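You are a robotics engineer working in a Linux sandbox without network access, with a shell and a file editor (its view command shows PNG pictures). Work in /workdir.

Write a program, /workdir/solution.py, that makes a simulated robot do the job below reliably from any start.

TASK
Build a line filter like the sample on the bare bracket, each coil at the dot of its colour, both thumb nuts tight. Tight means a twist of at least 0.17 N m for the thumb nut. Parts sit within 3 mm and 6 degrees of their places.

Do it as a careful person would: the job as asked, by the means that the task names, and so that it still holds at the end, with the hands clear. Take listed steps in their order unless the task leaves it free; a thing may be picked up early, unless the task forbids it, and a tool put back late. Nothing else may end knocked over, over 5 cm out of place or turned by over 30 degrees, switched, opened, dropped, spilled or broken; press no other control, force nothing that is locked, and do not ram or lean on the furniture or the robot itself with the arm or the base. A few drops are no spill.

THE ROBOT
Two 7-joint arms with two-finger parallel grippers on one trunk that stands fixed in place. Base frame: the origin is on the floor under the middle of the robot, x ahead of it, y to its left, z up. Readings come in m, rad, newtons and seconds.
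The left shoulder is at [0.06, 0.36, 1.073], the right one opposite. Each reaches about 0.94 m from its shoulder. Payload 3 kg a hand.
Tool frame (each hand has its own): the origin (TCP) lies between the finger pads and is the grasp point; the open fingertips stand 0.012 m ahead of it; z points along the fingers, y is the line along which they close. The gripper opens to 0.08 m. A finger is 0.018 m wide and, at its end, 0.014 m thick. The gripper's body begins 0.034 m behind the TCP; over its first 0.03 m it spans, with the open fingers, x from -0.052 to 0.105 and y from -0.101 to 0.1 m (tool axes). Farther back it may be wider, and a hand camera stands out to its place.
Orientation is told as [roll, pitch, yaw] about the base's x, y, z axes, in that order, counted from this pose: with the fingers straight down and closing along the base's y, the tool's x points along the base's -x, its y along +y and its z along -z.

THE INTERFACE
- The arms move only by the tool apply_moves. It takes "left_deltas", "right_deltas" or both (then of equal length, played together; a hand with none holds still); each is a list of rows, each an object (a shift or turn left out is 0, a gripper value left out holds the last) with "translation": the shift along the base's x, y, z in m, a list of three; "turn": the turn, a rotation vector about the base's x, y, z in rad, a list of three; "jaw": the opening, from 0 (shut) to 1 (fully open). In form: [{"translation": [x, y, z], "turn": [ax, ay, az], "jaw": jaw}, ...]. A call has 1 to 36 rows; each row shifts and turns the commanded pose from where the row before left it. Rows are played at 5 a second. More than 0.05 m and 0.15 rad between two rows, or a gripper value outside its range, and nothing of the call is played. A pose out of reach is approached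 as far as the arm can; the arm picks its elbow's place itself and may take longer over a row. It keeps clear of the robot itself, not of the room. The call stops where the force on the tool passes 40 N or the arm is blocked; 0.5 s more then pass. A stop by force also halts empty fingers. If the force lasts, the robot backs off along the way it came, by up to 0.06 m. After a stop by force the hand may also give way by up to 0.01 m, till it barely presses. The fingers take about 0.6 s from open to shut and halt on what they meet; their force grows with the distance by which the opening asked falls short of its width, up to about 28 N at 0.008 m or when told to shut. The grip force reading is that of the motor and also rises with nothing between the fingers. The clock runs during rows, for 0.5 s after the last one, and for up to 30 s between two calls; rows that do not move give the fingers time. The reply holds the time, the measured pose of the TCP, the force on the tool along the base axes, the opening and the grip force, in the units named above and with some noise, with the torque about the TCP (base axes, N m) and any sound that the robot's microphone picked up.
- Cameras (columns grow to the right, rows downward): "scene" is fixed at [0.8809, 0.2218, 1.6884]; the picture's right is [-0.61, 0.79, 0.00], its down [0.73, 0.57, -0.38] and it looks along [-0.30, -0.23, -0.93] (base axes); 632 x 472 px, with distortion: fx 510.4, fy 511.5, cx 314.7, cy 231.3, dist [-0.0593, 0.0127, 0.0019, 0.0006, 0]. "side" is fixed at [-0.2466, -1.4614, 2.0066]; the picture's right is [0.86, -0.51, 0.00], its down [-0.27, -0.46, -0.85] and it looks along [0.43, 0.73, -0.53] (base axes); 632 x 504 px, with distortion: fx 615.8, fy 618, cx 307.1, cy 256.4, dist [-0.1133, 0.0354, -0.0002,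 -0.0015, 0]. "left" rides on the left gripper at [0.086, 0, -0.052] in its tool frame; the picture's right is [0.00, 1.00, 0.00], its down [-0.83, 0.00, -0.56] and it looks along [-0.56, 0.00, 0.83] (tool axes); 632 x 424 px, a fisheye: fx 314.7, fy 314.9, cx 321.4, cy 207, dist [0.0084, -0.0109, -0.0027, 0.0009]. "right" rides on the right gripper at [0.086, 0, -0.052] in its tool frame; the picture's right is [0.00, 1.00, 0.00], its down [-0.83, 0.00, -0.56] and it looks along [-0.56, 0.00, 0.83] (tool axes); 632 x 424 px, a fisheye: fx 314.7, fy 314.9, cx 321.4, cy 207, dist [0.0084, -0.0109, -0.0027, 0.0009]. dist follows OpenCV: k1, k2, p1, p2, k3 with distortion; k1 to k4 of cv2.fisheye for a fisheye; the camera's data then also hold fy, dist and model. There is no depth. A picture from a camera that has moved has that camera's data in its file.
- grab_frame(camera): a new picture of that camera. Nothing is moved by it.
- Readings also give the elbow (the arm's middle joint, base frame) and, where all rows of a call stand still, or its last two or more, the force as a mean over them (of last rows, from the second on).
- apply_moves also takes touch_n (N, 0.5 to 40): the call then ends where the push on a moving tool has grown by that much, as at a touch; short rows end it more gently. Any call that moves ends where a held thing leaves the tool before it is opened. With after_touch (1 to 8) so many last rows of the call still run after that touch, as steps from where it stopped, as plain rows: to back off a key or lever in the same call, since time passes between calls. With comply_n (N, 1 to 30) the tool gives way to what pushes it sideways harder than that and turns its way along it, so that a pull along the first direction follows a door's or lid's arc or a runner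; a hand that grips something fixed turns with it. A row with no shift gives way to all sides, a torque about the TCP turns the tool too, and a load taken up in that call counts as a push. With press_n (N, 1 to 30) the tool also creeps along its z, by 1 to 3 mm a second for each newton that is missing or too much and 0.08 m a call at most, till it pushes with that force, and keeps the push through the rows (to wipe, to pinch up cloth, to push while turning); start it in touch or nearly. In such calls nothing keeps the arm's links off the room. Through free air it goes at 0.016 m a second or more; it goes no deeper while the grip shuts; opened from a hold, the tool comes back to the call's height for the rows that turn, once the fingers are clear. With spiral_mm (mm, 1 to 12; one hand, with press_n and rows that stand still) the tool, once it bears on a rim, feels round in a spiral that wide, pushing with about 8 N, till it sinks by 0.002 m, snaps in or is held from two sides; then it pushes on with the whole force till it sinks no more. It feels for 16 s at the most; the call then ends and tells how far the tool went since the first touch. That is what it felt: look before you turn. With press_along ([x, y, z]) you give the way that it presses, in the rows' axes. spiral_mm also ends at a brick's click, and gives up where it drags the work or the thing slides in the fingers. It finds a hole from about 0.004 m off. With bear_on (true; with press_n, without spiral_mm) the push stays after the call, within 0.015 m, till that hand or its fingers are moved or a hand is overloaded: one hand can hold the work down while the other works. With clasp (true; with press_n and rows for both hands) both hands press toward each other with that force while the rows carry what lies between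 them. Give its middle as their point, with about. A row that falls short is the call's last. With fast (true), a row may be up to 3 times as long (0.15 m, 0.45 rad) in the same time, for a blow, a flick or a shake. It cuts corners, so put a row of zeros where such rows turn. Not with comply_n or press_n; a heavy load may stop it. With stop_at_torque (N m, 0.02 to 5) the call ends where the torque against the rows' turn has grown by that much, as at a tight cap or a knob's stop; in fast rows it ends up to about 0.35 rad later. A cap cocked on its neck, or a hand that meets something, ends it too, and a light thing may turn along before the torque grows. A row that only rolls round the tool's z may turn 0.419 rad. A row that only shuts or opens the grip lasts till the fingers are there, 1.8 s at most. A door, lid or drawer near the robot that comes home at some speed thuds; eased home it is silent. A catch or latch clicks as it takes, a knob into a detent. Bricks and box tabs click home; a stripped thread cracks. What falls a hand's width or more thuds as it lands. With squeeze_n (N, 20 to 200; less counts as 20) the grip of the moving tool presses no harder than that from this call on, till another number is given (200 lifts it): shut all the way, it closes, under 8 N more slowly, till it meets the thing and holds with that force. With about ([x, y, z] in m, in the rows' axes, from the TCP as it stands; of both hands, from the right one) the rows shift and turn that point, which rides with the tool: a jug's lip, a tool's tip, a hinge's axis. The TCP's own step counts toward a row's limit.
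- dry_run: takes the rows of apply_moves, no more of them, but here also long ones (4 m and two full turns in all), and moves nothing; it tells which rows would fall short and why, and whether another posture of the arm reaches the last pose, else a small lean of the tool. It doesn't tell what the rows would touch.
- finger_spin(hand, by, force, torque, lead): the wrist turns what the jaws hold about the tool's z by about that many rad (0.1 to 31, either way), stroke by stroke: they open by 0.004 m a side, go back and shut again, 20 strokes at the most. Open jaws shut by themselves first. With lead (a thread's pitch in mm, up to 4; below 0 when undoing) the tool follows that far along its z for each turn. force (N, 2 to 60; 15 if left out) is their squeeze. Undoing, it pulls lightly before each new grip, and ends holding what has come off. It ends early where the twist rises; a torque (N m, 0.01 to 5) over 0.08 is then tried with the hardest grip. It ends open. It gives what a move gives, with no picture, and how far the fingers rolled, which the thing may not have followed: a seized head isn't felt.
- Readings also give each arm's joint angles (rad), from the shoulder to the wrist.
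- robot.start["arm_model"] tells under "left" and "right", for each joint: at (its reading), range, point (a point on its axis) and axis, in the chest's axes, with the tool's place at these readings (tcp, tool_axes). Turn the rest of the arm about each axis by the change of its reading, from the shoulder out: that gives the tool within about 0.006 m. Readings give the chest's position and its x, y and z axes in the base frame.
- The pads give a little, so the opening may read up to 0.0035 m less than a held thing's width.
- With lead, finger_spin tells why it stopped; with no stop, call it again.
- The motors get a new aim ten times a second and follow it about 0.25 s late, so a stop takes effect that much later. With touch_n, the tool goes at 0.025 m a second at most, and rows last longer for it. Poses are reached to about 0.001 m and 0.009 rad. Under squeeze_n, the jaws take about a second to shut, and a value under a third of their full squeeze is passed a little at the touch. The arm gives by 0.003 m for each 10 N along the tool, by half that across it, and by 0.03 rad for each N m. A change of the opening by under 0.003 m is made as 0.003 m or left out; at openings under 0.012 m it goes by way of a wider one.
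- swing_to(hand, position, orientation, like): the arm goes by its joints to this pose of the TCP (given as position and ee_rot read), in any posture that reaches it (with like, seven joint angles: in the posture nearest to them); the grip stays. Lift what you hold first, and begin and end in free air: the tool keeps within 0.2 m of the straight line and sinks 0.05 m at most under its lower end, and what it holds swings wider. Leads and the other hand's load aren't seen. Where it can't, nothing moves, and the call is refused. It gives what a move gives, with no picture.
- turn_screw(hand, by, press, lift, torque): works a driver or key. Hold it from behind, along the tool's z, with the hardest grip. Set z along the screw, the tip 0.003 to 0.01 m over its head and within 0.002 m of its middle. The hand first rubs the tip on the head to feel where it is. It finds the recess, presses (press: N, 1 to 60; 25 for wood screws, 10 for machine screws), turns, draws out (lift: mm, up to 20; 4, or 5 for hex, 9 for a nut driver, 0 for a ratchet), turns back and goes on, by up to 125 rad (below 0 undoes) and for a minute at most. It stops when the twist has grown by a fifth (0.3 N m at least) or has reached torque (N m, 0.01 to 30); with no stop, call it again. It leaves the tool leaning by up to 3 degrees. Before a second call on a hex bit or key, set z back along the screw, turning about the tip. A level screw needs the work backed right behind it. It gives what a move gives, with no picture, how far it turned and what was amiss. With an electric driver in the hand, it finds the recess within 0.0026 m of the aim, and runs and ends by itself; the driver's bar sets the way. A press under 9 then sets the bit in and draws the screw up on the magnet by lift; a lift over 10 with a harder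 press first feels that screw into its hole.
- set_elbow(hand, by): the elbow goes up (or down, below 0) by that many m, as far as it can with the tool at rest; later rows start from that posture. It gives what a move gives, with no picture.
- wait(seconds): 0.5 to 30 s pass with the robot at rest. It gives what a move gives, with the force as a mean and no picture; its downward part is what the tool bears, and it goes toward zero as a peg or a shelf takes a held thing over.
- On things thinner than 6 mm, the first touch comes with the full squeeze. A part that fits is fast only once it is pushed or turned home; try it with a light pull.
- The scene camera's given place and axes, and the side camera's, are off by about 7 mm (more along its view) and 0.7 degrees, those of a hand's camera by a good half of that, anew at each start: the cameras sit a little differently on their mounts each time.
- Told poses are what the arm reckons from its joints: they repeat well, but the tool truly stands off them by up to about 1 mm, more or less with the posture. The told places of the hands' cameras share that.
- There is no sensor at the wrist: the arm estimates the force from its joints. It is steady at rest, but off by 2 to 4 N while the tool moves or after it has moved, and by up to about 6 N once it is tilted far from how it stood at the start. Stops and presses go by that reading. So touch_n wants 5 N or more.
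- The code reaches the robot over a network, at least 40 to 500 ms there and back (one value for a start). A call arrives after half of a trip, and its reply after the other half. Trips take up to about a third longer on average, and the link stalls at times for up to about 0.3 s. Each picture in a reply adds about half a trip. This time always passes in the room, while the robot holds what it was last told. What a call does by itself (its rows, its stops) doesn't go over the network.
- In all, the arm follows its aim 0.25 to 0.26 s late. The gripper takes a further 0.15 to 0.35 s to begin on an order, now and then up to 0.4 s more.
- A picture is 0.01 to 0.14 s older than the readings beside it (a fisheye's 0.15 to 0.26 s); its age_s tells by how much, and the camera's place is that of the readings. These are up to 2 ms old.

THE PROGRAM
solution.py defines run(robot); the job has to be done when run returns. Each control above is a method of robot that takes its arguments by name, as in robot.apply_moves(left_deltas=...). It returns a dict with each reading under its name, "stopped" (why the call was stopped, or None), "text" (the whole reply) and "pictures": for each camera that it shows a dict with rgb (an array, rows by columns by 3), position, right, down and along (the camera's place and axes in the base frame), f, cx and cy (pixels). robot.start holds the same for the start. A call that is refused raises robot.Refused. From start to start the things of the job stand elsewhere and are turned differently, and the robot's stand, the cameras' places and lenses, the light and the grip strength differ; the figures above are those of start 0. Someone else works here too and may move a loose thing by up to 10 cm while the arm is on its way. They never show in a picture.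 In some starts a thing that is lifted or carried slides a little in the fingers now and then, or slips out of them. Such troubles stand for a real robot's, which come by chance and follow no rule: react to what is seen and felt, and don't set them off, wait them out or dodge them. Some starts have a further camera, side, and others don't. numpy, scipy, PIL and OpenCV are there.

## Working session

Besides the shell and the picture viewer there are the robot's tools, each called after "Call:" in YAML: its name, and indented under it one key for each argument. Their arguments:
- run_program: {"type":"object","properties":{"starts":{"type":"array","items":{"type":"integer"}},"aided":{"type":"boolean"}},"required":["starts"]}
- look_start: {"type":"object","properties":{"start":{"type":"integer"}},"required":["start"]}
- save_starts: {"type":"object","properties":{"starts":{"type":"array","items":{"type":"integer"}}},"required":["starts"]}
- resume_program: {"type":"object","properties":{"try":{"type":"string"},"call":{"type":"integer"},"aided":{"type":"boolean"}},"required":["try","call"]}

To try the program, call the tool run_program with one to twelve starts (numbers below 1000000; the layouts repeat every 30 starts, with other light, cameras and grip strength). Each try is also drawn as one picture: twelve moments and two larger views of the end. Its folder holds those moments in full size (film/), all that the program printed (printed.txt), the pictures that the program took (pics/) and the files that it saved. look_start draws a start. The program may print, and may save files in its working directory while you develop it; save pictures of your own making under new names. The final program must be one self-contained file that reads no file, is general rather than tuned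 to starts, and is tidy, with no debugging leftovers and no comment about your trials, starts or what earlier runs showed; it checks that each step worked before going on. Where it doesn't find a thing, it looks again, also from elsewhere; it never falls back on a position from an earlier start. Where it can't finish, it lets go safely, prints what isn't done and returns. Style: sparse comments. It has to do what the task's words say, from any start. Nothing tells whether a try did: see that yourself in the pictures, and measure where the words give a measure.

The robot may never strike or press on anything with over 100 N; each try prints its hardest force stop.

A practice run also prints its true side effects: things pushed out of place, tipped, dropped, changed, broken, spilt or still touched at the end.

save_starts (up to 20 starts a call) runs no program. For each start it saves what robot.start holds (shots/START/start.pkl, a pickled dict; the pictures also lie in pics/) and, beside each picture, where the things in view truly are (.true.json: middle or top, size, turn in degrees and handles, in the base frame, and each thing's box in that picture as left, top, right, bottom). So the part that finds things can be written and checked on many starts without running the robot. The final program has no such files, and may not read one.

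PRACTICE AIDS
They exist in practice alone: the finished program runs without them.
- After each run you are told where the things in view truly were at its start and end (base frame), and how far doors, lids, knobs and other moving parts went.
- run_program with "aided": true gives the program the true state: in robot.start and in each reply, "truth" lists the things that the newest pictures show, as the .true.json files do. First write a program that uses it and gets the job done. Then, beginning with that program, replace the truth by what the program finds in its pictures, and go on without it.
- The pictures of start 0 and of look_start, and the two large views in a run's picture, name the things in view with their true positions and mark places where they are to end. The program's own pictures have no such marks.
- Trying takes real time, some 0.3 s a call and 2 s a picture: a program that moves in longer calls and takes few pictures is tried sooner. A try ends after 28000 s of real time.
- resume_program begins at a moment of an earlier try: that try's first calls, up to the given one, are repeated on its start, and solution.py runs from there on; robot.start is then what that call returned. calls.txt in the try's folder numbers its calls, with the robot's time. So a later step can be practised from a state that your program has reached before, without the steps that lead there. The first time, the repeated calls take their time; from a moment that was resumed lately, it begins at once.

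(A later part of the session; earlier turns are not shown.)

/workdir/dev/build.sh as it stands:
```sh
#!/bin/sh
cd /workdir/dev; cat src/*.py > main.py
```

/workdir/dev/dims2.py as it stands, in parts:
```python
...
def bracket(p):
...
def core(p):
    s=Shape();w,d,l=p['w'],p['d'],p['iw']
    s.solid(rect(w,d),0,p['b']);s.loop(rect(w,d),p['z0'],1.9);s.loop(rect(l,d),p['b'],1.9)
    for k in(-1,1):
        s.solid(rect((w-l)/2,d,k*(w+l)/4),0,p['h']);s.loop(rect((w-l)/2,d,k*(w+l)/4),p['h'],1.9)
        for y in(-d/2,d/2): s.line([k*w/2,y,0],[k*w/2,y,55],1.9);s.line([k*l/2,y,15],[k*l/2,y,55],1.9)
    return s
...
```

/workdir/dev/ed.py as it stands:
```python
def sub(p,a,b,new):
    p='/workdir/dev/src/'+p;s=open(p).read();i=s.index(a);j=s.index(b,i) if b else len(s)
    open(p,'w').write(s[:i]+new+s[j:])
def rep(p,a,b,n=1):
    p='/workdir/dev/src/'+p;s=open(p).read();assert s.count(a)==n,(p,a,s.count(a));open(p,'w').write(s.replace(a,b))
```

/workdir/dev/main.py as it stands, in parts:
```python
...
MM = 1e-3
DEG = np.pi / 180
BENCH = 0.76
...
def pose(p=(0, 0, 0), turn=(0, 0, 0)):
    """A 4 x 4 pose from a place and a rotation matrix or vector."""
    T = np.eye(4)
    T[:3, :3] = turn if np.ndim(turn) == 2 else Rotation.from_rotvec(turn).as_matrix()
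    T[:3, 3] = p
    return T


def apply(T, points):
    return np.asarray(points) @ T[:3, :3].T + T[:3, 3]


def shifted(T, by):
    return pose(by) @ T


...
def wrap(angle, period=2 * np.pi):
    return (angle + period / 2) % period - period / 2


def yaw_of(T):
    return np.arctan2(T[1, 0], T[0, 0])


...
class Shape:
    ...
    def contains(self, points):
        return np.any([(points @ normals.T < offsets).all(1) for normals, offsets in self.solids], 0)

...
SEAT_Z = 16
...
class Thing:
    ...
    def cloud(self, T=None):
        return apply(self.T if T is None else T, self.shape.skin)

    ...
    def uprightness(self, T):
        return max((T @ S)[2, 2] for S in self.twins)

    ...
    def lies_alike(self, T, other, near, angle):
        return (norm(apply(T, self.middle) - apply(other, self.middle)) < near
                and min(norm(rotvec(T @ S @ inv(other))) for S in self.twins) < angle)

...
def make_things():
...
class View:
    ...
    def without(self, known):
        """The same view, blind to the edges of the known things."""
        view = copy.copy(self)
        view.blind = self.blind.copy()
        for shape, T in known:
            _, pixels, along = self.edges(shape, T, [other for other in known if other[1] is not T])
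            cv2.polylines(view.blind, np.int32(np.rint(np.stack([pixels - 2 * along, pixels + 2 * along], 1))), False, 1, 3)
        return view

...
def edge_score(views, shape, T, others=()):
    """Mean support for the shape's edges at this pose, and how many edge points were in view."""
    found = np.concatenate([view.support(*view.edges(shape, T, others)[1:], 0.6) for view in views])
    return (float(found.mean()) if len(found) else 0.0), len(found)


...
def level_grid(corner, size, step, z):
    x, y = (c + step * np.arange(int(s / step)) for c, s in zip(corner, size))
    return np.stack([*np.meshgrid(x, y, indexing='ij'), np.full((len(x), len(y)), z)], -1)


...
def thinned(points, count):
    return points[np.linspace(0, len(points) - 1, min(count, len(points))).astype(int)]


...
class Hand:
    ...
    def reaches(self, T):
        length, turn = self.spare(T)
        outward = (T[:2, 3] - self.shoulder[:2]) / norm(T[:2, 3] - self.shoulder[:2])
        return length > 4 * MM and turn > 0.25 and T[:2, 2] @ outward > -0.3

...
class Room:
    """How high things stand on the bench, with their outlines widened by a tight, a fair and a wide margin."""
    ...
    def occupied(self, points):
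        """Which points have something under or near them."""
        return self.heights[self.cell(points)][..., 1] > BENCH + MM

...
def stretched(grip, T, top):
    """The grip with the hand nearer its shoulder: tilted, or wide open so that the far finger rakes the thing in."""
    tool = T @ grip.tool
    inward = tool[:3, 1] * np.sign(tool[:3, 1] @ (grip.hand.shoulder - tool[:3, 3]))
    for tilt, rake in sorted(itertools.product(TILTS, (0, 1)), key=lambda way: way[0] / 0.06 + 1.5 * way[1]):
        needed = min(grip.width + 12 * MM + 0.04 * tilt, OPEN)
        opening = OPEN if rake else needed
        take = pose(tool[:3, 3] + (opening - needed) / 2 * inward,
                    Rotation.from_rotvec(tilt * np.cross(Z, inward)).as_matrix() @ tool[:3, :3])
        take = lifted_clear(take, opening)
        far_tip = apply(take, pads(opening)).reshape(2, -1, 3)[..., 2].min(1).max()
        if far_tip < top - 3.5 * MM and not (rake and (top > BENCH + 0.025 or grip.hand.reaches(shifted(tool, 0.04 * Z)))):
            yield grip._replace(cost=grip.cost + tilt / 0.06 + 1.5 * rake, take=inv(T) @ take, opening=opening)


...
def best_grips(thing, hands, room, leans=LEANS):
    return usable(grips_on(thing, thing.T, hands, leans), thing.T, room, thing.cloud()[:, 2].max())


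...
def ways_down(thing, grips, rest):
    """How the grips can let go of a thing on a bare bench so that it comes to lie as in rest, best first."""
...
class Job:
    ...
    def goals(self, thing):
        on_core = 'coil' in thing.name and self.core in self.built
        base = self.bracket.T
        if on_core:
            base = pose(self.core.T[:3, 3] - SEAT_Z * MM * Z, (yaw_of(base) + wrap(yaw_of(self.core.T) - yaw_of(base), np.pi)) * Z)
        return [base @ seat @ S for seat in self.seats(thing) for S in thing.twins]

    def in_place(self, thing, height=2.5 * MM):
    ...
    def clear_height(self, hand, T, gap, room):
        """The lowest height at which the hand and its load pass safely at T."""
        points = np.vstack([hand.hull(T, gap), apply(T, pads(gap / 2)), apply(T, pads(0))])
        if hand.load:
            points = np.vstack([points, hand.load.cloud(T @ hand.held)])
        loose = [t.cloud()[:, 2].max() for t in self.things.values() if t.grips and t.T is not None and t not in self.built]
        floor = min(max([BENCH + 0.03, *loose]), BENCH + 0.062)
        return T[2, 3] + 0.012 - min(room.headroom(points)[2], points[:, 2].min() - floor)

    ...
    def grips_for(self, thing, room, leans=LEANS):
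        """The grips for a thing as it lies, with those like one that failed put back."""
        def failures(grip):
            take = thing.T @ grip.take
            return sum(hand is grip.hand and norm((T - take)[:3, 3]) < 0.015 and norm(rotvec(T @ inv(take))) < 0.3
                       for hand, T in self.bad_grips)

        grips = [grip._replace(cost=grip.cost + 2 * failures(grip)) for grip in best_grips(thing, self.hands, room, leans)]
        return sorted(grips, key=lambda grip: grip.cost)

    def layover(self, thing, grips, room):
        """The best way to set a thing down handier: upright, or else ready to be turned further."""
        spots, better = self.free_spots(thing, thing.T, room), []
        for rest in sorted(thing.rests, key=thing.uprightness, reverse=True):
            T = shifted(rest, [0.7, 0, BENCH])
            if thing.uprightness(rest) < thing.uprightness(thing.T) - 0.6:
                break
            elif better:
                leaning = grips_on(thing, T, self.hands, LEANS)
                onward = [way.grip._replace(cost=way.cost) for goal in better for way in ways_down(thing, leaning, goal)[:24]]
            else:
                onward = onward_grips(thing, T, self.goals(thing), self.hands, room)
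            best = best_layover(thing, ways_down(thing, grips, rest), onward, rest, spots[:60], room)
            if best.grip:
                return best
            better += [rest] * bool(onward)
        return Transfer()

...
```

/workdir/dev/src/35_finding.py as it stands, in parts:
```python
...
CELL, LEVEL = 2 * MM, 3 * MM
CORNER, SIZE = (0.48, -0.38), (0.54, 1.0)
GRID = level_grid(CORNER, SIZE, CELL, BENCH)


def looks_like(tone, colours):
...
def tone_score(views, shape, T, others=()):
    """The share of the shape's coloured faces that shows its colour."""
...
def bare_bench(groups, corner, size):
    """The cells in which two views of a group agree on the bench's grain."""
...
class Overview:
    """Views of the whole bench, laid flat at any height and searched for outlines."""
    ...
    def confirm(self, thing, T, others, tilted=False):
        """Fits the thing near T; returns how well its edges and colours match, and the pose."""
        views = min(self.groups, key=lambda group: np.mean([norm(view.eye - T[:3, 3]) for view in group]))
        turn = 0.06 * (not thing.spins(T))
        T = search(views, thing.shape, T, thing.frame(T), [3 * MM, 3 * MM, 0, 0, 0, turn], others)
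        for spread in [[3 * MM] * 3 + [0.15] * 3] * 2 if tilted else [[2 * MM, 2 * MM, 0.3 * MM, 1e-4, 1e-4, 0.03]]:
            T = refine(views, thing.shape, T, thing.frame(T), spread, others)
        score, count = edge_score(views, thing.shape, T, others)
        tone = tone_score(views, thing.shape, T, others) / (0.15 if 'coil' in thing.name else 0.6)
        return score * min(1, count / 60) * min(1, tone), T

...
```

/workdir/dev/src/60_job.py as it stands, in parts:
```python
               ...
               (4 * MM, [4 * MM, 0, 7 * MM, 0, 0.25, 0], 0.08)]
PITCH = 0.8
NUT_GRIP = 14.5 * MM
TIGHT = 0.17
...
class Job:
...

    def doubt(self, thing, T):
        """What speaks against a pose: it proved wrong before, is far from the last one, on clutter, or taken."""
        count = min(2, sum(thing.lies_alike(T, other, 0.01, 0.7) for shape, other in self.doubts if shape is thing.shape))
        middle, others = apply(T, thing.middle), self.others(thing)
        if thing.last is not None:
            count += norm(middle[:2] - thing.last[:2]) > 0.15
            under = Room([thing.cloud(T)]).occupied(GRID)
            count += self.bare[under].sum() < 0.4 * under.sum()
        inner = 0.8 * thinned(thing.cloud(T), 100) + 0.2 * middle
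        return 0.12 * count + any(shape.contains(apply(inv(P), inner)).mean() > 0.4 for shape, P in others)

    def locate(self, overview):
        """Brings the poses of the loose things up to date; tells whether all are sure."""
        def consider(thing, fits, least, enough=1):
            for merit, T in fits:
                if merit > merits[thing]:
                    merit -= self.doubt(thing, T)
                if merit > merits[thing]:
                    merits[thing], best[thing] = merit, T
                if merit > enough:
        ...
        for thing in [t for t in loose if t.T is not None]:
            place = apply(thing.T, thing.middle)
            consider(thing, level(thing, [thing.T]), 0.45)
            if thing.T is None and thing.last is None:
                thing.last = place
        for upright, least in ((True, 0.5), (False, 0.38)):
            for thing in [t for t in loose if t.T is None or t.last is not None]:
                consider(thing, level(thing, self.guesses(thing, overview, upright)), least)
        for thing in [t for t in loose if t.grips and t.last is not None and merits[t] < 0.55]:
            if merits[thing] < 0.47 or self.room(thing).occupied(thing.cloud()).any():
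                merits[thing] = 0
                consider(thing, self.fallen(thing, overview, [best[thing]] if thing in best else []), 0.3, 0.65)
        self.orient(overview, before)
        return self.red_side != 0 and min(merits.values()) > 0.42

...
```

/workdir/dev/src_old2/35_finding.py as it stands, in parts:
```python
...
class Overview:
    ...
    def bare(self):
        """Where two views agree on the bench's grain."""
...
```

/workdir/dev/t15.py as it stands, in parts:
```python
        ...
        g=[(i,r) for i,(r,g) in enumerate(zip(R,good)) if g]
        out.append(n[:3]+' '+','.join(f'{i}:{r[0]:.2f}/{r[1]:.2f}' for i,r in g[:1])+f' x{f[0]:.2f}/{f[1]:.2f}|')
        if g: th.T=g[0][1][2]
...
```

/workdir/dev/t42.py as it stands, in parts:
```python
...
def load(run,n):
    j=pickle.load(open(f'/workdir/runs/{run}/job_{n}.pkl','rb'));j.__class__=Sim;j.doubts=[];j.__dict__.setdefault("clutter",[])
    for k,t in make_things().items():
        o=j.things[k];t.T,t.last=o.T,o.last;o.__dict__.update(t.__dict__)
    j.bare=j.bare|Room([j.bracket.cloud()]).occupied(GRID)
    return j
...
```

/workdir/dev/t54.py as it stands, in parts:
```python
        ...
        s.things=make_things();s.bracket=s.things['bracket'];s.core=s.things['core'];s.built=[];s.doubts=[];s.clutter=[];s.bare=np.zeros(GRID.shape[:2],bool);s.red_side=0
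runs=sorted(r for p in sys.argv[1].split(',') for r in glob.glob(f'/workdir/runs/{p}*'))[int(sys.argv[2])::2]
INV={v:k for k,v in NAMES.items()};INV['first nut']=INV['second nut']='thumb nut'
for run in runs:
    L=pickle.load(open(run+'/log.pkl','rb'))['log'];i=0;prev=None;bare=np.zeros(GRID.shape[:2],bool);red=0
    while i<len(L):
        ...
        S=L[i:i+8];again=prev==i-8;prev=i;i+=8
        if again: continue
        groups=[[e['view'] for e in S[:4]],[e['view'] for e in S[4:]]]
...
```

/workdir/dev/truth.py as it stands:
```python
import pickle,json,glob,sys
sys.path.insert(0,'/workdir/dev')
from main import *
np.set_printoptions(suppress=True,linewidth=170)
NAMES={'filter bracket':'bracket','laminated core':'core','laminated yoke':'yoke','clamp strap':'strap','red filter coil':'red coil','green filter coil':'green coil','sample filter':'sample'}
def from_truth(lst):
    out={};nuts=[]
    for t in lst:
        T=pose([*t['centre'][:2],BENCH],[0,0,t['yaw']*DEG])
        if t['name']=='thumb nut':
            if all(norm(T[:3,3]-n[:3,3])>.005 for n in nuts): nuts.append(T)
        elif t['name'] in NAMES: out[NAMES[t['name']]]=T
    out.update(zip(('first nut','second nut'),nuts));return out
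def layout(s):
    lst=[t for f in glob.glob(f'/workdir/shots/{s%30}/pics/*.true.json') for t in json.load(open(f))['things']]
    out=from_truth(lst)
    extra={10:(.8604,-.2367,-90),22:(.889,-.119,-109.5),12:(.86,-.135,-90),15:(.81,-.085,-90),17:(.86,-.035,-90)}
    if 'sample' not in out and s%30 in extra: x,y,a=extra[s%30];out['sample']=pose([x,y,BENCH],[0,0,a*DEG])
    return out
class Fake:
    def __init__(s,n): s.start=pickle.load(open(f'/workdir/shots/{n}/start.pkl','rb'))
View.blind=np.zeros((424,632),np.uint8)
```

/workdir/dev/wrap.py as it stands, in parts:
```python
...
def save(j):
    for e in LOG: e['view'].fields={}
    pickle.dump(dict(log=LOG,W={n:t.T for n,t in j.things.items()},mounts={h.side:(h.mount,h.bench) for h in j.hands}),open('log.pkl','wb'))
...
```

```bash
cd /workdir/dev; pkill -f t54.py; python3 - <<'E'
from ed import *
rep('35_finding.py',"""        tone = tone_score(views, thing.shape, T, others) / (0.15 if 'coil' in thing.name else 0.6)
""","""        tone = tone_score(views, thing.shape, T, others) / FULL_TONE.get(max(thing.shape.tones), 0.6)
""",1)
rep('35_finding.py',"""GRID = level_grid(CORNER, SIZE, CELL, BENCH)
""","""GRID = level_grid(CORNER, SIZE, CELL, BENCH)
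FULL_TONE = {'red': 0.15, 'green': 0.15, 'board': 0.3}
""",1)
rep('60_job.py',"""t.last is not None and merits[t] < 0.55]:""","""t.last is not None and merits[t] < 0.63]:""",1)
E
sh build.sh; grep -n LOCATE ../runs/030_start139/trace.txt ../runs/031_start6003/trace.txt | cut -c1-400
cat > t55.py <<'E'
"""merits of true and best false candidates at the first survey"""
from truth import *;import time
class J(Job):
    def __init__(s):
        s.things=make_things();s.bracket=s.things['bracket'];s.core=s.things['core'];s.built=[];s.doubts=[];s.clutter=[];s.bare=np.zeros(GRID.shape[:2],bool);s.red_side=0
runs=sorted(r for p in sys.argv[1].split(',') for r in glob.glob(f'/workdir/runs/{p}*'))[int(sys.argv[2])::2]
old=Overview.confirm;REC=[]
def conf(o,th,T,oth,tilted=False):
    r=old(o,th,T,oth,tilted)
    views=min(o.groups,key=lambda g: np.mean([norm(v.eye-T[:3,3]) for v in g]))
    REC.append((th.name,*r,edge_score(views,th.shape,r[1],oth),tone_score(views,th.shape,r[1],oth)));return r
Overview.confirm=conf
for run in runs:
    try: S=pickle.load(open(run+'/log.pkl','rb'))['log'][:8]
    except Exception: continue
    if not all(e['tag'].startswith('survey') for e in S): continue
    groups=[[e['view'] for e in S[:4]],[e['view'] for e in S[4:]]]
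    st=int(run.split('start')[-1]);W=layout(st)
    j=J();REC.clear();j.bare|=bare_bench(groups,CORNER,SIZE);ok=j.locate(Overview(groups));s=''
    for n,th in j.things.items():
        if n=='second nut' or n not in W: continue
        P=[W[n]]+([W['second nut']] if 'nut' in n else [])
        d=lambda T:min(norm((apply(T,th.middle)-apply(p,th.middle))[:2]) for p in P)
        mine=[r for r in REC if r[0]==n]
        g=max([r for r in mine if d(r[2])<.012],key=lambda r:r[1],default=None);b=max([r for r in mine if d(r[2])>.012],key=lambda r:r[1],default=None)
        f=lambda r:'--' if r is None else f'{r[1]:.2f}'
        s+=f' {n[:4]} {f(g)}/{f(b)}'+(f'(e{g[3][0]:.2f} n{g[3][1]} t{g[4]:.2f})' if g and g[1]<.5 else '')+('' if th.T is not None and d(th.T)<.012 else '!!!')
    print(run[-13:],ok,j.red_side,s,flush=True)
E
export OMP_NUM_THREADS=1; (python3 t55.py 030,033,032,031 0 > t55_0.txt 2>&1 &) ; (python3 t55.py 030,033,032,031 1 > t55_1.txt 2>&1 &); sleep 560; cat t55_?.txt
```

```text
../runs/030_start139/trace.txt:1:[26 53s] LOCATE True 35s cpu [(True, np.float64(0.7587)), (True, np.float64(0.7594))] -1.0 sample:[797, -201, 760] bracket:[665, 150, 759] red coil:[714, -32, 760] green coil:[767, 169, 759] first nut:[665, -118, 760] second nut:[651, -169, 760] core:[708, 295, 759] strap:[795, 53, 760] yoke:[796, -53, 760]
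../runs/030_start139/trace.txt:49:[161 349s] LOCATE True 10s cpu [(True, np.float64(0.7587)), (True, np.float64(0.7594))] -1.0 sample:[796, -201, 759] bracket:[665, 150, 759] first nut:[664, -118, 760] second nut:[651, -168, 760] strap:[795, 53, 759] yoke:[795, -56, 760]
../runs/030_start139/trace.txt:64:[224 482s] LOCATE True 9s cpu [(True, np.float64(0.7587)), (True, np.float64(0.7594))] -1.0 sample:[797, -201, 759] bracket:[665, 150, 759] first nut:[664, -118, 759] second nut:[651, -169, 759] strap:[719, 14, 760]
../runs/031_start6003/trace.txt:1:[26 45s] LOCATE True 40s cpu [(True, np.float64(0.7591)), (True, np.float64(0.7603))] -1.0 sample:[806, -103, 760] bracket:[666, 238, 760] red coil:[665, 70, 760] green coil:[760, 240, 759] first nut:[709, 2, 760] second nut:[653, -14, 760] core:[829, 314, 759] strap:[780, 135, 759] yoke:[649, -120, 760]
../runs/031_start6003/trace.txt:7:[65 142s] LOCATE True 16s cpu [(True, np.float64(0.7591)), (True, np.float64(0.7603))] -1.0 sample:[806, -103, 760] bracket:[666, 238, 760] red coil:[665, 70, 760] green coil:[760, 240, 759] first nut:[709, 2, 760] second nut:[653, -14, 760] core:[835, 316, 771]up[0. 1. 0.] strap:[780, 135, 759] yoke:[649, -120, 760]
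../runs/031_start6003/trace.txt:66:[235 442s] LOCATE True 9s cpu [(True, np.float64(0.7591)), (True, np.float64(0.7603))] -1.0 sample:[805, -103, 760] bracket:[666, 238, 760] first nut:[709, 2, 760] second nut:[653, -14, 760] strap:[744, 170, 759]
../runs/031_start6003/trace.txt:85:[307 566s] LOCATE True 10s cpu [(True, np.float64(0.7591)), (True, np.float64(0.7603))] -1.0 sample:[806, -103, 760] bracket:[666, 238, 759] first nut:[741, 171, 760] second nut:[653, -14, 760]
../runs/031_start6003/trace.txt:91:[341 639s] LOCATE True 10s cpu [(True, np.float64(0.7591)), (True, np.float64(0.7603))] -1.0 sample:[805, -103, 760] bracket:[666, 238, 759] first nut:[742, 170, 773]up[ 0. -0. -1.] second nut:[653, -14, 760]
../runs/031_start6003/trace.txt:110:[410 785s] LOCATE True 7s cpu [(True, np.float64(0.7591)), (True, np.float64(0.7603))] -1.0 sample:[805, -103, 760] bracket:[666, 238, 760] first nut:[760, 125, 760] second nut:[653, -14, 760]
../runs/031_start6003/trace.txt:126:[476 894s] LOCATE True 6s cpu [(True, np.float64(0.7591)), (True, np.float64(0.7603))] -1.0 sample:[806, -103, 760] bracket:[665, 238, 760] second nut:[655, 11, 760]
../runs/031_start6003/trace.txt:132:[516 974s] LOCATE True 7s cpu [(True, np.float64(0.7591)), (True, np.float64(0.7603))] -1.0 sample:[805, -103, 760] bracket:[665, 238, 760] second nut:[652, 47, 760]
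/030_start130 True -1.0  samp 0.63/0.34 brac 0.60/0.22 red  0.72/0.00 gree 0.74/0.00 firs 0.81/0.33 core 0.61/0.29 stra 0.58/0.44 yoke 0.73/0.45
/030_start136 True -1.0  samp 0.70/0.36 brac 0.68/0.18 red  0.72/0.14 gree 0.70/0.22 firs 0.87/0.33 core 0.61/0.22 stra 0.70/0.31 yoke 0.79/0.35
/030_start139 True -1.0  samp 0.67/0.24 brac 0.67/0.24 red  0.71/0.06 gree 0.70/0.19 firs 0.86/0.30 core 0.66/0.29 stra 0.49/0.32(e0.49 n594 t1.00) yoke 0.67/0.40
/030_start141 True -1.0  samp 0.66/0.32 brac 0.63/0.25 red  0.71/0.03 gree 0.73/0.22 firs 0.84/0.35 core 0.62/0.20 stra 0.72/0.30 yoke 0.79/0.34
/030_start144 True -1.0  samp 0.65/0.29 brac 0.65/0.22 red  0.75/0.04 gree 0.67/0.21 firs 0.85/0.34 core 0.65/0.21 stra 0.60/0.33 yoke 0.67/0.41
/030_start148 True -1.0  samp 0.79/0.19 brac 0.63/0.23 red  0.75/0.00 gree 0.70/0.25 firs 0.88/0.30 core 0.60/0.29 stra 0.61/0.29 yoke 0.60/0.35
031_start6001 True -1.0  samp 0.76/0.24 brac 0.65/0.23 red  0.75/0.01 gree 0.70/0.25 firs 0.88/0.35 core 0.54/0.33 stra 0.57/0.29 yoke 0.76/0.34
031_start6005 True -1.0  samp 0.71/0.22 brac 0.61/0.23 red  0.69/0.03 gree 0.69/0.30 firs 0.85/0.36 core 0.54/0.14 stra 0.67/0.38 yoke 0.70/0.33
031_start6009 True -1.0  samp 0.67/0.23 brac 0.71/0.22 red  0.70/0.02 gree 0.67/0.15 firs 0.80/0.35 core 0.61/0.20 stra 0.54/0.34 yoke 0.62/0.37
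031_start6018 True -1.0  samp 0.68/0.28 brac 0.58/0.20 red  0.67/0.02 gree 0.73/0.00 firs 0.79/0.36 core 0.56/0.23 stra 0.51/0.32 yoke 0.69/0.42
/032_start220 True -1.0  samp 0.61/0.31 brac 0.57/0.19 red  0.70/0.07 gree 0.71/0.10 firs 0.82/0.36 core 0.61/0.31 stra 0.61/0.32 yoke 0.70/0.43
032_start6009 True -1.0  samp 0.67/0.24 brac 0.71/0.22 red  0.72/0.01 gree 0.67/0.15 firs 0.80/0.38 core 0.62/0.26 stra 0.55/0.35 yoke 0.64/0.40
032_start6018 True -1.0  samp 0.69/0.27 brac 0.57/0.21 red  0.66/0.02 gree 0.74/0.00 firs 0.79/0.37 core 0.55/0.23 stra 0.52/0.31 yoke 0.69/0.32
/033_start212 True -1.0  samp 0.81/0.23 brac 0.68/0.08 red  0.74/0.04 gree 0.72/0.24 firs 0.87/0.38 core 0.55/0.26 stra 0.61/0.30 yoke 0.78/0.34
/033_start217 True -1.0  samp 0.64/0.24 brac 0.63/0.20 red  0.72/0.02 gree 0.71/0.23 firs 0.88/0.34 core 0.58/0.37 stra 0.62/0.32 yoke 0.70/0.33
/033_start225 True -1.0  samp --/0.73!!! brac 0.65/0.17 red  0.72/0.01 gree 0.72/0.00 firs 0.89/0.33 core 0.62/0.27 stra 0.60/0.30 yoke 0.78/0.31
/033_start237 False -1.0  samp 0.70/0.34 brac 0.66/0.08 red  0.74/0.04 gree 0.74/0.26 firs 0.85/0.33 core 0.57/0.20 stra 0.60/0.34 yoke 0.41/0.42(e0.41 n544 t0.97)!!!
033_start8001 True -1.0  samp 0.68/0.20 brac 0.64/0.24 red  0.73/0.01 gree 0.75/0.00 firs 0.84/0.33 core 0.66/0.37 stra 0.70/0.32 yoke 0.81/0.43
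033_start8024 True -1.0  samp 0.68/0.20 brac 0.67/0.18 red  0.70/0.03 gree 0.75/0.21 firs 0.87/0.39 core 0.53/0.16 stra 0.52/0.31 yoke 0.52/0.36
/030_start131 True -1.0  samp 0.75/0.22 brac 0.71/0.18 red  0.72/0.05 gree 0.73/0.20 firs 0.87/0.34 core 0.66/0.33 stra 0.59/0.32 yoke 0.75/0.31
/030_start138 True -1.0  samp 0.70/0.29 brac 0.62/0.20 red  0.68/0.05 gree 0.72/0.12 firs 0.81/0.39 core 0.51/0.19 stra 0.61/0.34 yoke 0.72/0.43
/030_start140 True -1.0  samp 0.68/0.25 brac 0.64/0.15 red  0.69/0.02 gree 0.72/0.23 firs 0.83/0.35 core 0.55/0.24 stra 0.59/0.37 yoke 0.61/0.43
/030_start143 True -1.0  samp 0.69/0.27 brac 0.68/0.21 red  0.74/0.08 gree 0.73/0.00 firs 0.88/0.33 core 0.70/0.19 stra 0.68/0.34 yoke 0.65/0.43
/030_start146 True -1.0  samp 0.69/0.21 brac 0.71/0.16 red  0.70/0.03 gree 0.74/0.00 firs 0.85/0.36 core 0.61/0.19 stra 0.63/0.36 yoke 0.69/0.35
/030_start149 True -1.0  brac 0.64/0.24 red  0.72/0.01 gree 0.78/0.14 firs 0.80/0.35 core 0.64/0.33 stra 0.57/0.34 yoke 0.76/0.39
031_start6003 True -1.0  samp 0.76/0.10 brac 0.51/0.07 red  0.73/0.07 gree 0.73/0.18 firs 0.88/0.34 core 0.66/0.26 stra 0.55/0.33 yoke 0.48/0.60(e0.52 n538 t0.55)!!!
031_start6007 True -1.0  samp 0.62/0.22 brac 0.57/0.12 red  0.69/0.04 gree 0.70/0.21 firs 0.84/0.36 core 0.56/0.22 stra 0.50/0.32 yoke 0.66/0.38
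031_start6014 True -1.0  samp 0.73/0.17 brac 0.69/0.15 red  0.71/0.05 gree 0.76/0.00 firs 0.89/0.36 core 0.58/0.16 stra 0.54/0.40 yoke 0.61/0.32
031_start6024 True -1.0  samp 0.66/0.26 brac 0.63/0.23 red  0.72/0.03 gree 0.66/0.24 firs 0.82/0.35 core 0.65/0.14 stra 0.63/0.31 yoke 0.72/0.38
032_start6007 True -1.0  samp 0.61/0.21 brac 0.58/0.22 red  0.69/0.03 gree 0.70/0.19 firs 0.84/0.36 core 0.55/0.21 stra 0.50/0.32 yoke 0.66/0.35
032_start6014 True -1.0  samp 0.74/0.17 brac 0.69/0.14 red  0.71/0.02 gree 0.75/0.18 firs 0.89/0.34 core 0.56/0.27 stra 0.52/0.40 yoke 0.60/0.33
032_start6024 True -1.0  samp 0.65/0.26 brac 0.64/0.22 red  0.72/0.01 gree 0.66/0.23 firs 0.82/0.35 core 0.66/0.16 stra 0.62/0.32 yoke 0.73/0.39
/033_start215 True -1.0  samp 0.72/0.22 brac 0.63/0.24 red  0.71/0.02 gree 0.71/0.30 firs 0.85/0.38 core 0.56/0.21 stra 0.64/0.27 yoke 0.72/0.29
/033_start222 True -1.0  samp --/0.73!!! brac 0.67/0.21 red  0.72/0.09 gree 0.73/0.02 firs 0.84/0.36 core 0.65/0.11 stra 0.69/0.33 yoke 0.65/0.40
/033_start233 True -1.0  samp 0.66/0.31 brac 0.66/0.18 red  0.70/0.08 gree 0.74/0.00 firs 0.87/0.32 core 0.68/0.19 stra 0.61/0.36 yoke 0.65/0.42
/033_start239 True -1.0  brac 0.65/0.24 red  0.72/0.02 gree 0.77/0.00 firs 0.78/0.35 core 0.61/0.33 stra 0.55/0.33 yoke 0.75/0.35
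033_start8019 True -1.0  samp 0.63/0.28 brac 0.67/0.21 red  0.69/0.01 gree 0.71/0.15 firs 0.84/0.33 core 0.61/0.28 stra 0.52/0.37 yoke 0.53/0.32
033_start8028 True -1.0  samp 0.71/0.29 brac 0.62/0.24 red  0.71/0.02 gree 0.76/0.15 firs 0.84/0.35 core 0.51/0.22 stra 0.62/0.33 yoke 0.75/0.44
```

```bash
cd /workdir/dev; cat > t56.py <<'E'
from truth import *
class J(Job):
    def __init__(s):
        s.things=make_things();s.bracket=s.things['bracket'];s.core=s.things['core'];s.built=[];s.doubts=[];s.clutter=[];s.bare=np.zeros(GRID.shape[:2],bool);s.red_side=0
old=Overview.confirm;REC=[]
def conf(o,th,T,oth,tilted=False):
    r=old(o,th,T,oth,tilted)
    views=min(o.groups,key=lambda g: np.mean([norm(v.eye-T[:3,3]) for v in g]))
    if th.name==sys.argv[2] and r[0]>.3: print(round(r[0],2),r[1][:3,3].round(3),r[1][2,:3].round(1),round(yaw_of(r[1])/DEG),np.round(edge_score(views,th.shape,r[1],oth),2),round(tone_score(views,th.shape,r[1],oth),2))
    return r
Overview.confirm=conf
run='/workdir/runs/'+sys.argv[1]
S=pickle.load(open(run+'/log.pkl','rb'))['log'][:8]
groups=[[e['view'] for e in S[:4]],[e['view'] for e in S[4:]]]
j=J();j.bare|=bare_bench(groups,CORNER,SIZE);ok=j.locate(Overview(groups))
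W=layout(int(run.split('start')[-1]))
for n,t in j.things.items(): print(n,None if t.T is None else (t.T[:3,3].round(3),t.T[2,:3].round(1)),W[n][:3,3].round(3) if n in W else '')
from PIL import Image
ims=[e['view'].rgb for e in S]
Image.fromarray(np.vstack([np.hstack(ims[:2]+ims[2:3]),np.hstack(ims[4:7])])).save('v.png')
E
export OMP_NUM_THREADS=1; python3 t56.py 033_start237 yoke > a.txt & sleep 5; python3 t56.py 031_start6003 yoke; wait; cat a.txt
```

```text
0.48 [ 0.649 -0.12   0.76 ] [0. 0. 1.] 53 [  0.52 538.  ] 0.55
0.37 [0.879 0.017 0.76 ] [ 0. -0.  1.] 97 [  0.37 441.  ] 0.86
0.31 [0.916 0.386 0.76 ] [ 0. -0.  1.] 170 [  0.36 487.  ] 0.51
0.38 [0.895 0.27  0.76 ] [-0.  0.  1.] 54 [  0.38 545.  ] 0.97
0.36 [0.868 0.016 0.771] [0. 1. 0.] 97 [  0.36 441.  ] 0.87
0.32 [0.89  0.363 0.771] [-0.  1.  0.] 165 [  0.38 467.  ] 0.51
0.39 [0.925 0.355 0.771] [-0.  1.  0.] 175 [  0.47 495.  ] 0.5
0.6 [ 0.985 -0.004  0.771] [-0.  1.  0.] -174 [  0.6 505. ] 0.8
0.59 [ 0.97  -0.006  0.771] [-0.  1.  0.] -174 [  0.59 528.  ] 0.83
sample (array([ 0.806, -0.103,  0.76 ]), array([-0.,  0.,  1.])) [ 0.806 -0.102  0.76 ]
bracket (array([0.666, 0.238, 0.76 ]), array([-0., -0.,  1.])) [0.666 0.238 0.76 ]
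red coil (array([0.665, 0.07 , 0.76 ]), array([ 0., -0.,  1.])) [0.665 0.07  0.76 ]
green coil (array([0.76 , 0.24 , 0.759]), array([0., 0., 1.])) [0.76 0.24 0.76]
first nut (array([0.709, 0.002, 0.76 ]), array([ 0., -0.,  1.])) [0.709 0.002 0.76 ]
second nut (array([ 0.653, -0.014,  0.76 ]), array([ 0., -0.,  1.])) [ 0.654 -0.014  0.76 ]
core (array([0.829, 0.314, 0.759]), array([-0.,  0.,  1.])) [0.829 0.314 0.76 ]
strap (array([0.78 , 0.135, 0.759]), array([0., 0., 1.])) [0.78  0.135 0.76 ]
yoke (array([ 0.985, -0.004,  0.771]), array([-0.,  1.,  0.])) [ 0.649 -0.119  0.76 ]
0.34 [0.937 0.332 0.76 ] [-0. -0.  1.] 169 [  0.44 565.  ] 0.46
0.36 [ 0.881 -0.032  0.76 ] [-0.  0.  1.] 96 [  0.36 493.  ] 1.0
0.41 [ 0.833 -0.007  0.76 ] [ 0. -0.  1.] 96 [  0.41 544.  ] 0.97
0.36 [ 0.86  -0.005  0.76 ] [0. 0. 1.] 90 [  0.36 504.  ] 1.0
0.31 [ 0.861 -0.032  0.76 ] [0. 0. 1.] 92 [  0.31 453.  ] 1.0
0.42 [ 0.881 -0.03   0.771] [-0.  1. -0.] -84 [  0.42 488.  ] 1.0
0.31 [0.952 0.523 0.771] [0. 1. 0.] 38 [  0.31 295.  ] 0.96
0.32 [0.947 0.569 0.771] [0. 1. 0.] 47 [  0.32 225.  ] 1.0
0.33 [0.953 0.546 0.771] [ 0.  1. -0.] 38 [  0.33 245.  ] 1.0
0.33 [ 0.959 -0.042  0.771] [-0.  1.  0.] 6 [  0.33 508.  ] 0.65
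0.4 [ 0.976 -0.055  0.771] [-0.  1. -0.] -174 [  0.42 491.  ] 0.57
0.38 [ 0.984 -0.054  0.771] [-0.  1. -0.] -174 [  0.45 477.  ] 0.51
sample (array([ 0.811, -0.135,  0.76 ]), array([-0.,  0.,  1.])) [ 0.81  -0.135  0.76 ]
bracket (array([0.675, 0.115, 0.76 ]), array([-0., -0.,  1.])) [0.675 0.115 0.76 ]
red coil (array([0.628, 0.02 , 0.76 ]), array([0., 0., 1.])) [0.629 0.019 0.76 ]
green coil (array([0.696, 0.336, 0.76 ]), array([-0., -0.,  1.])) [0.697 0.336 0.76 ]
first nut (array([ 0.692, -0.111,  0.76 ]), array([-0., -0.,  1.])) [ 0.692 -0.111  0.76 ]
second nut (array([ 0.712, -0.156,  0.76 ]), array([-0.,  0.,  1.])) [ 0.712 -0.156  0.76 ]
core (array([0.69 , 0.224, 0.76 ]), array([0., 0., 1.])) [0.69  0.224 0.76 ]
strap (array([0.809, 0.208, 0.76 ]), array([0., 0., 1.])) [0.809 0.208 0.76 ]
yoke (array([ 0.881, -0.03 ,  0.771]), array([-0.,  1., -0.])) [ 0.84  -0.006  0.76 ]
```

View /workdir/dev/v.png

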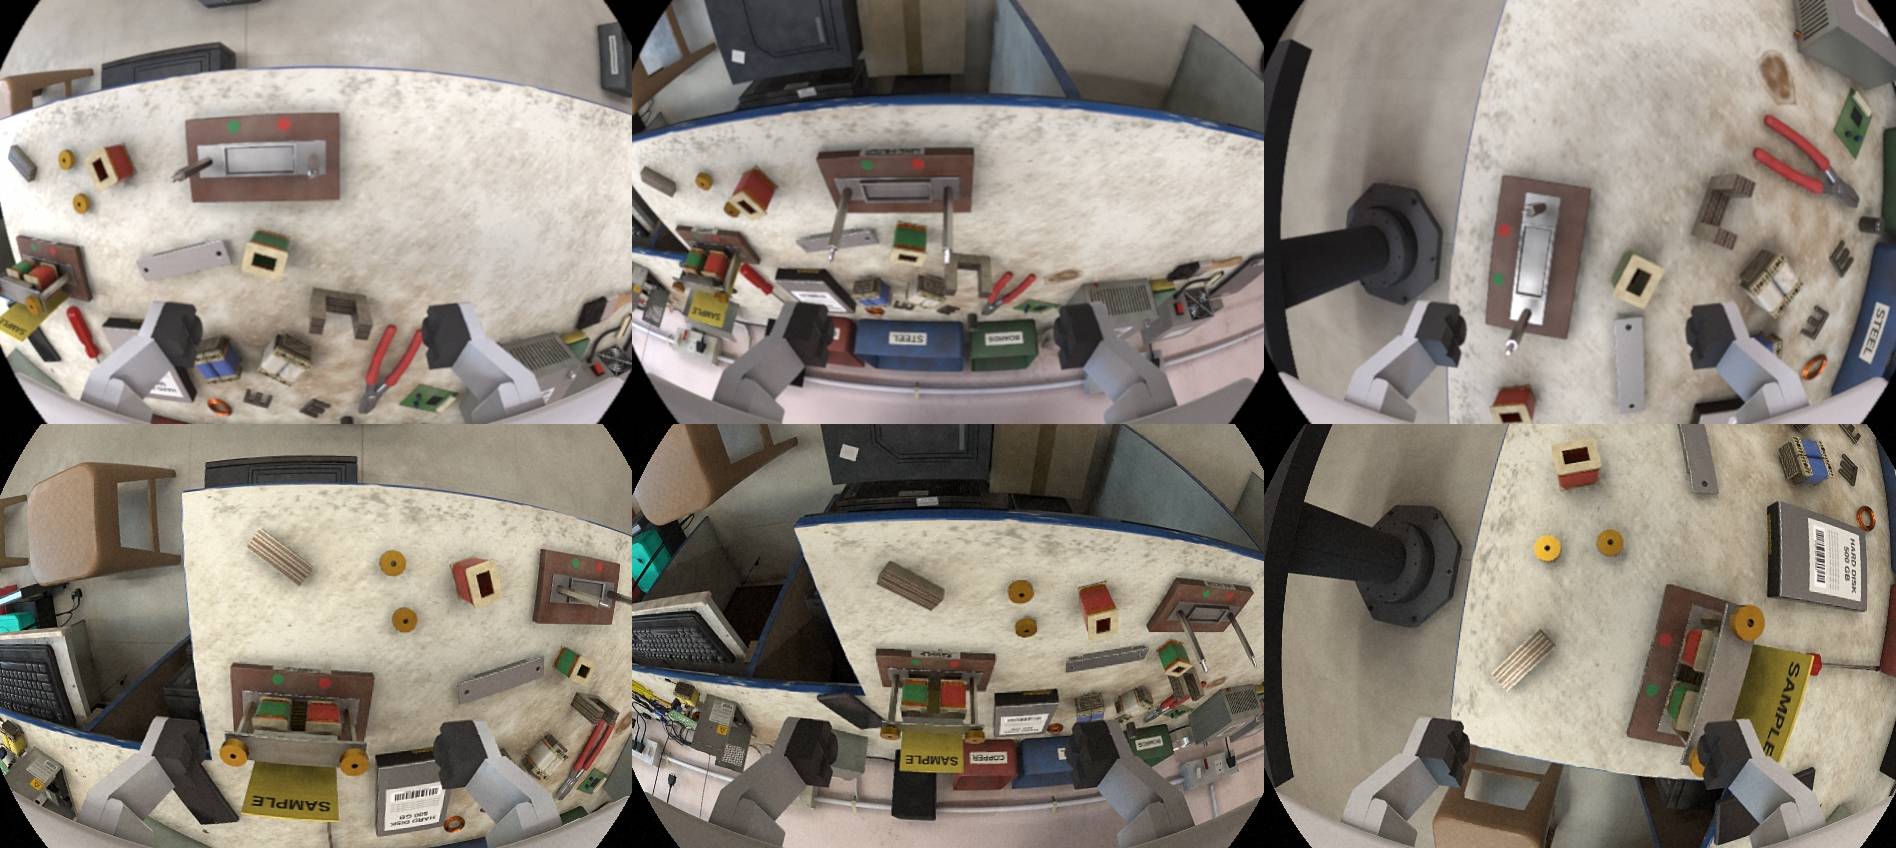

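```bash
cd /workdir/dev; python3 - <<'E'
from ed import *
sub('60_job.py',"    def doubt(self, thing, T):","    def locate(self, overview):",'''    def doubt(self, thing, T):
        """What speaks against a pose: it proved wrong before, is far off, tipped unprovoked, on clutter, or taken."""
        middle, others = apply(T, thing.middle), self.others(thing)
        wrong = sum(thing.lies_alike(T, other, 0.01, 0.7) for shape, other in self.doubts if shape is thing.shape)
        count = min(2, wrong) + bool(thing.grips and middle[0] > FAR)
        if thing.last is None:
            count += thing.uprightness(T) < 0.9
        else:
            under = Room([thing.cloud(T)]).occupied(GRID)
            count += norm(middle[:2] - thing.last[:2]) > 0.15
            count += self.bare[under].sum() < 0.4 * under.sum()
        inner = 0.8 * thinned(thing.cloud(T), 100) + 0.2 * middle
        return 0.12 * count + any(shape.contains(apply(inv(P), inner)).mean() > 0.4 for shape, P in others)

''')
rep('60_job.py',"PITCH = 0.8\n","FAR = 0.93\nPITCH = 0.8\n")
E
sh build.sh; python3 - <<'E'
from truth import *
xs=sorted((round(T[0,3],3),n,s) for s in range(30) for n,T in layout(s).items() if n!='sample')
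print(xs[-8:],xs[:4])
ys=sorted((round(T[1,3],3),n,s) for s in range(30) for n,T in layout(s).items())
print(ys[-4:],ys[:4])
E
awk 'length>120{print FILENAME": "FNR": "length}' src/*.py
```

```text
[(np.float64(0.84), 'yoke', 27), (np.float64(0.856), 'strap', 25), (np.float64(0.86), 'green coil', 8), (np.float64(0.864), 'strap', 17), (np.float64(0.865), 'strap', 13), (np.float64(0.879), 'second nut', 10), (np.float64(0.884), 'core', 13), (np.float64(0.884), 'strap', 22)] [(np.float64(0.562), 'core', 5), (np.float64(0.562), 'core', 14), (np.float64(0.567), 'second nut', 18), (np.float64(0.57), 'red coil', 1)]
[(np.float64(0.396), 'core', 5), (np.float64(0.408), 'green coil', 2), (np.float64(0.411), 'green coil', 14), (np.float64(0.433), 'green coil', 5)] [(np.float64(-0.276), 'yoke', 29), (np.float64(-0.253), 'sample', 9), (np.float64(-0.246), 'second nut', 21), (np.float64(-0.243), 'yoke', 22)]
src/30_vision.py: 30: 124
src/50_plan.py: 91: 123
src/60_job.py: 50: 131
src/60_job.py: 68: 124
src/60_job.py: 515: 123
src/60_job.py: 527: 126
```

```bash
cd /workdir/dev; python3 - <<'E'
from ed import *
rep('30_vision.py',"""            cv2.polylines(view.blind, np.int32(np.rint(np.stack([pixels - 2 * along, pixels + 2 * along], 1))), False, 1, 3)
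""","""            strokes = np.stack([pixels - 2 * along, pixels + 2 * along], 1)
            cv2.polylines(view.blind, np.int32(np.rint(strokes)), False, 1, 3)
""")
rep('50_plan.py',"""        if far_tip < top - 3.5 * MM and not (rake and (top > BENCH + 0.025 or grip.hand.reaches(shifted(tool, 0.04 * Z)))):
""","""        if far_tip < top - 3.5 * MM and (may_rake or not rake):
""")
rep('50_plan.py',"""    for tilt, rake in sorted(""","""    may_rake = top <= BENCH + 0.025 and not grip.hand.reaches(shifted(tool, 0.04 * Z))
    for tilt, rake in sorted(""")
rep('60_job.py',"""        on_core = 'coil' in thing.name and self.core in self.built
        base = self.bracket.T
        if on_core:
            base = pose(self.core.T[:3, 3] - SEAT_Z * MM * Z, (yaw_of(base) + wrap(yaw_of(self.core.T) - yaw_of(base), np.pi)) * Z)
""","""        base = self.bracket.T
        if 'coil' in thing.name and self.core in self.built:
            yaw = yaw_of(base) + wrap(yaw_of(self.core.T) - yaw_of(base), np.pi)
            base = pose(self.core.T[:3, 3] - SEAT_Z * MM * Z, yaw * Z)
""")
rep('60_job.py',"""        loose = [t.cloud()[:, 2].max() for t in self.things.values() if t.grips and t.T is not None and t not in self.built]
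        floor = min(max([BENCH + 0.03, *loose]), BENCH + 0.062)
""","""        loose = [t for t in self.things.values() if t.grips and t.T is not None and t not in self.built]
        floor = min(max([BENCH + 0.03, *[t.cloud()[:, 2].max() for t in loose]]), BENCH + 0.062)
""")
rep('60_job.py',"""        grips = [grip._replace(cost=grip.cost + 2 * failures(grip)) for grip in best_grips(thing, self.hands, room, leans)]
        return sorted(grips, key=lambda grip: grip.cost)
""","""        grips = best_grips(thing, self.hands, room, leans)
        return sorted((grip._replace(cost=grip.cost + 2 * failures(grip)) for grip in grips), key=lambda g: g.cost)
""")
rep('60_job.py',"""                onward = [way.grip._replace(cost=way.cost) for goal in better for way in ways_down(thing, leaning, goal)[:24]]
""","""                onward = [way.grip._replace(cost=way.cost) for goal in better
                          for way in ways_down(thing, leaning, goal)[:24]]
""")
E
sh build.sh; python3 -m pyflakes main.py 2>&1 | head; sed -i 's/        if again: continue/        if again: continue/' t54.py
export OMP_NUM_THREADS=1; (python3 t54.py 030,033,032,031 0 > t54_0.txt 2>&1 &) ; (python3 t54.py 030,033,032,031 1 > t54_1.txt 2>&1 &); sleep 570; cat t54_?.txt | grep -v 'True -1.0 [0-9]*s $'; cat t54_?.txt | wc -l
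```

```text
python3.13: No module named pyflakes
/031_start6007 409 5 True -1.0 13s  first nut:1mm tilt6/0
/031_start6007 444 5 True -1.0 13s  first nut:1mm tilt6/0
/031_start6007 478 5 True -1.0 13s  first nut:1mm tilt6/0
59
```

```bash
sleep 575; cd /workdir/dev; cat t54_?.txt | grep -v 'True -1.0 [0-9]*s $'; cat t54_?.txt | wc -l; pgrep -f t54.py
```

```text
/031_start6009 336 5 True -1.0 36s  first nut:6mm tilt9/40
/031_start6007 409 5 True -1.0 13s  first nut:1mm tilt6/0
/031_start6007 444 5 True -1.0 13s  first nut:1mm tilt6/0
/031_start6007 478 5 True -1.0 13s  first nut:1mm tilt6/0
/032_start6007 66 1 False -1.0 44s  red coil:None
/032_start6007 152 1 False -1.0 44s  red coil:None
/032_start6007 186 1 False -1.0 44s  red coil:None
/032_start6007 220 1 False -1.0 44s  red coil:1057mm tilt90/90
/032_start6007 253 1 False -1.0 42s  red coil:None
/032_start6007 286 1 False -1.0 30s  red coil:1061mm tilt90/90
96
9962
9964
```

```bash
sleep 240; cd /workdir/dev; cat t54_?.txt | grep -v 'True -1.0 [0-9]*s $' | tail -n +11; cat t54_?.txt | wc -l; pgrep -f t54.py
```

```text
/032_start6007 186 1 False -1.0 44s  red coil:None
/032_start6007 220 1 False -1.0 44s  red coil:1057mm tilt90/90
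/032_start6007 253 1 False -1.0 42s  red coil:None
/032_start6007 286 1 False -1.0 30s  red coil:1061mm tilt90/90
117
9962
9964
```

```bash
sleep 200; cd /workdir/dev; cat t54_?.txt | grep -v 'True -1.0 [0-9]*s $' | grep -v 032_start6007; cat t54_?.txt | wc -l; pgrep -f t54.py; tail -n 2 t54_?.txt
```

```text
/031_start6009 336 5 True -1.0 36s  first nut:6mm tilt9/40
/031_start6009 436 5 True -1.0 6s  first nut:3mm tilt0/29
/031_start6009 482 5 True -1.0 10s  first nut:2mm tilt0/13
/031_start6009 597 5 False -1.0 41s  second nut:None
/031_start6018 204 2 True -1.0 7s  green coil:7mm tilt0/17
/031_start6007 409 5 True -1.0 13s  first nut:1mm tilt6/0
/031_start6007 444 5 True -1.0 13s  first nut:1mm tilt6/0
/031_start6007 478 5 True -1.0 13s  first nut:1mm tilt6/0
128
9962
9964
==> t54_0.txt <==
s/032_start220 3 0 True -1.0 21s 
/032_start6009 3 0 True -1.0 19s 

==> t54_1.txt <==
s/033_start222 3 0 True -1.0 33s 
s/033_start222 115 3 True -1.0 11s 
```

```bash
pkill -f t54.py; cd /workdir/dev; cat sol_full.py; cp sol_full.py ../solution.py; cp -r src src_old7; cat su.py
```

```text
import sys; sys.path.insert(0,'/workdir/dev')
import harness
def run(robot): harness.full(robot)
import sys,re,glob
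for d in [a for a in sys.argv[1:] if a[0]!='-']:
  for f in sorted(glob.glob(f'/workdir/runs/{d}*/trace.txt' if '_' not in d else f'/workdir/runs/{d}/trace.txt')):
    print('==',f.split('/')[-2]);out='';seen=set()
    for l in open(f):
        m=re.match(r'\[(\d+) (\d+)s\] +(.*)',l)
        if not m: continue
        n,t,s=m.groups()
        if s.startswith('PICK'):
            g=re.match(r'PICK (.*) (left|right) cost (\S+) at \[(.*?)\] w (\S+) lean (\S+) tilt (\S+) open (\S+)',s).groups()
            out+=f'\n[{n}] {g[0]} {g[1][0]} c{g[2]}'+(f' at{"".join(g[3].replace(".",",").split())} w{float(g[4])*1e3:.0f} L{g[5]} T{g[6]} o{g[7]}' if float(g[2])>1.5 else '')
        elif s.startswith('feel_in stop'): out+='.'
        elif s.startswith('lower'): out+=' IN' if abs(float(s.strip(']').split()[-1]))<2 else ' low!'
        elif s.startswith('TWIST'): out+=' tw'+s.split()[1][1:4]
        elif s.startswith('TROUBLE'): out+=f' [{n}]!!'+s[8:]
        elif s.startswith('SETDOWN'): out+=' DOWN('+re.search(r'L\d+ tip\S+ up\S+',s)[0]+')'
        elif s.startswith('INJECT'): out+=f'\n[{n}] '+s
        elif s.startswith('TRUTH'):
            if s not in seen and ('] 180 [' not in s and ' 180 [' not in s or 'nut' in s or 'strap' in s): out+=' T:'+re.sub(r'laminated |filter |thumb |clamp |TRUTH |,','',s)
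            seen.add(s)
        elif s.startswith('set_down stop') and abs(float(s.strip(']').split()[-1]))>2.5: out+=' z'+s.strip(']').split()[-1]
        elif s.startswith('DRAG'): out+=f'\n[{n}] '+s
        elif s.startswith('LOCATE'):
            x=' {'+s[7]+' '+' '.join(re.findall(r'\w+:None|\w+:\[[^\]]*\]up\[[^\]]*\]',s)).replace(',','').replace('.','').replace('-0','0')+'}'
            k=re.sub(r'\d\b','',x)
            if ('False' in s[:14] or 'up[' in s or 'None' in s) and k not in seen: out+=x
            seen.add(k)
        elif 'refit' in s and 'False' in s: out+=' '+s.split()[0]+'F'
        elif ' load ' in s:
            v=[float(x) for x in re.findall(r'-?\d+\.\d*',s)]
            if max(map(abs,v[:3]))>1.5 or max(map(abs,v[3:6]))>1.5 or v[6]<.5: out+=f' {s.split()[0]}load{v[:7]}'.replace(', ',',')
        elif s.startswith('STOP') and 'twist' not in s and 'left the tool' not in s: out+=' STOP('+s[17:70]+')'
    print('\n'.join(l[:330] for l in out.strip().split('\n') if '-a' in sys.argv or not re.fullmatch(r'\[\d+\] [a-z ]+ c[\d.]+ IN( tw\S+)*',l)))
```

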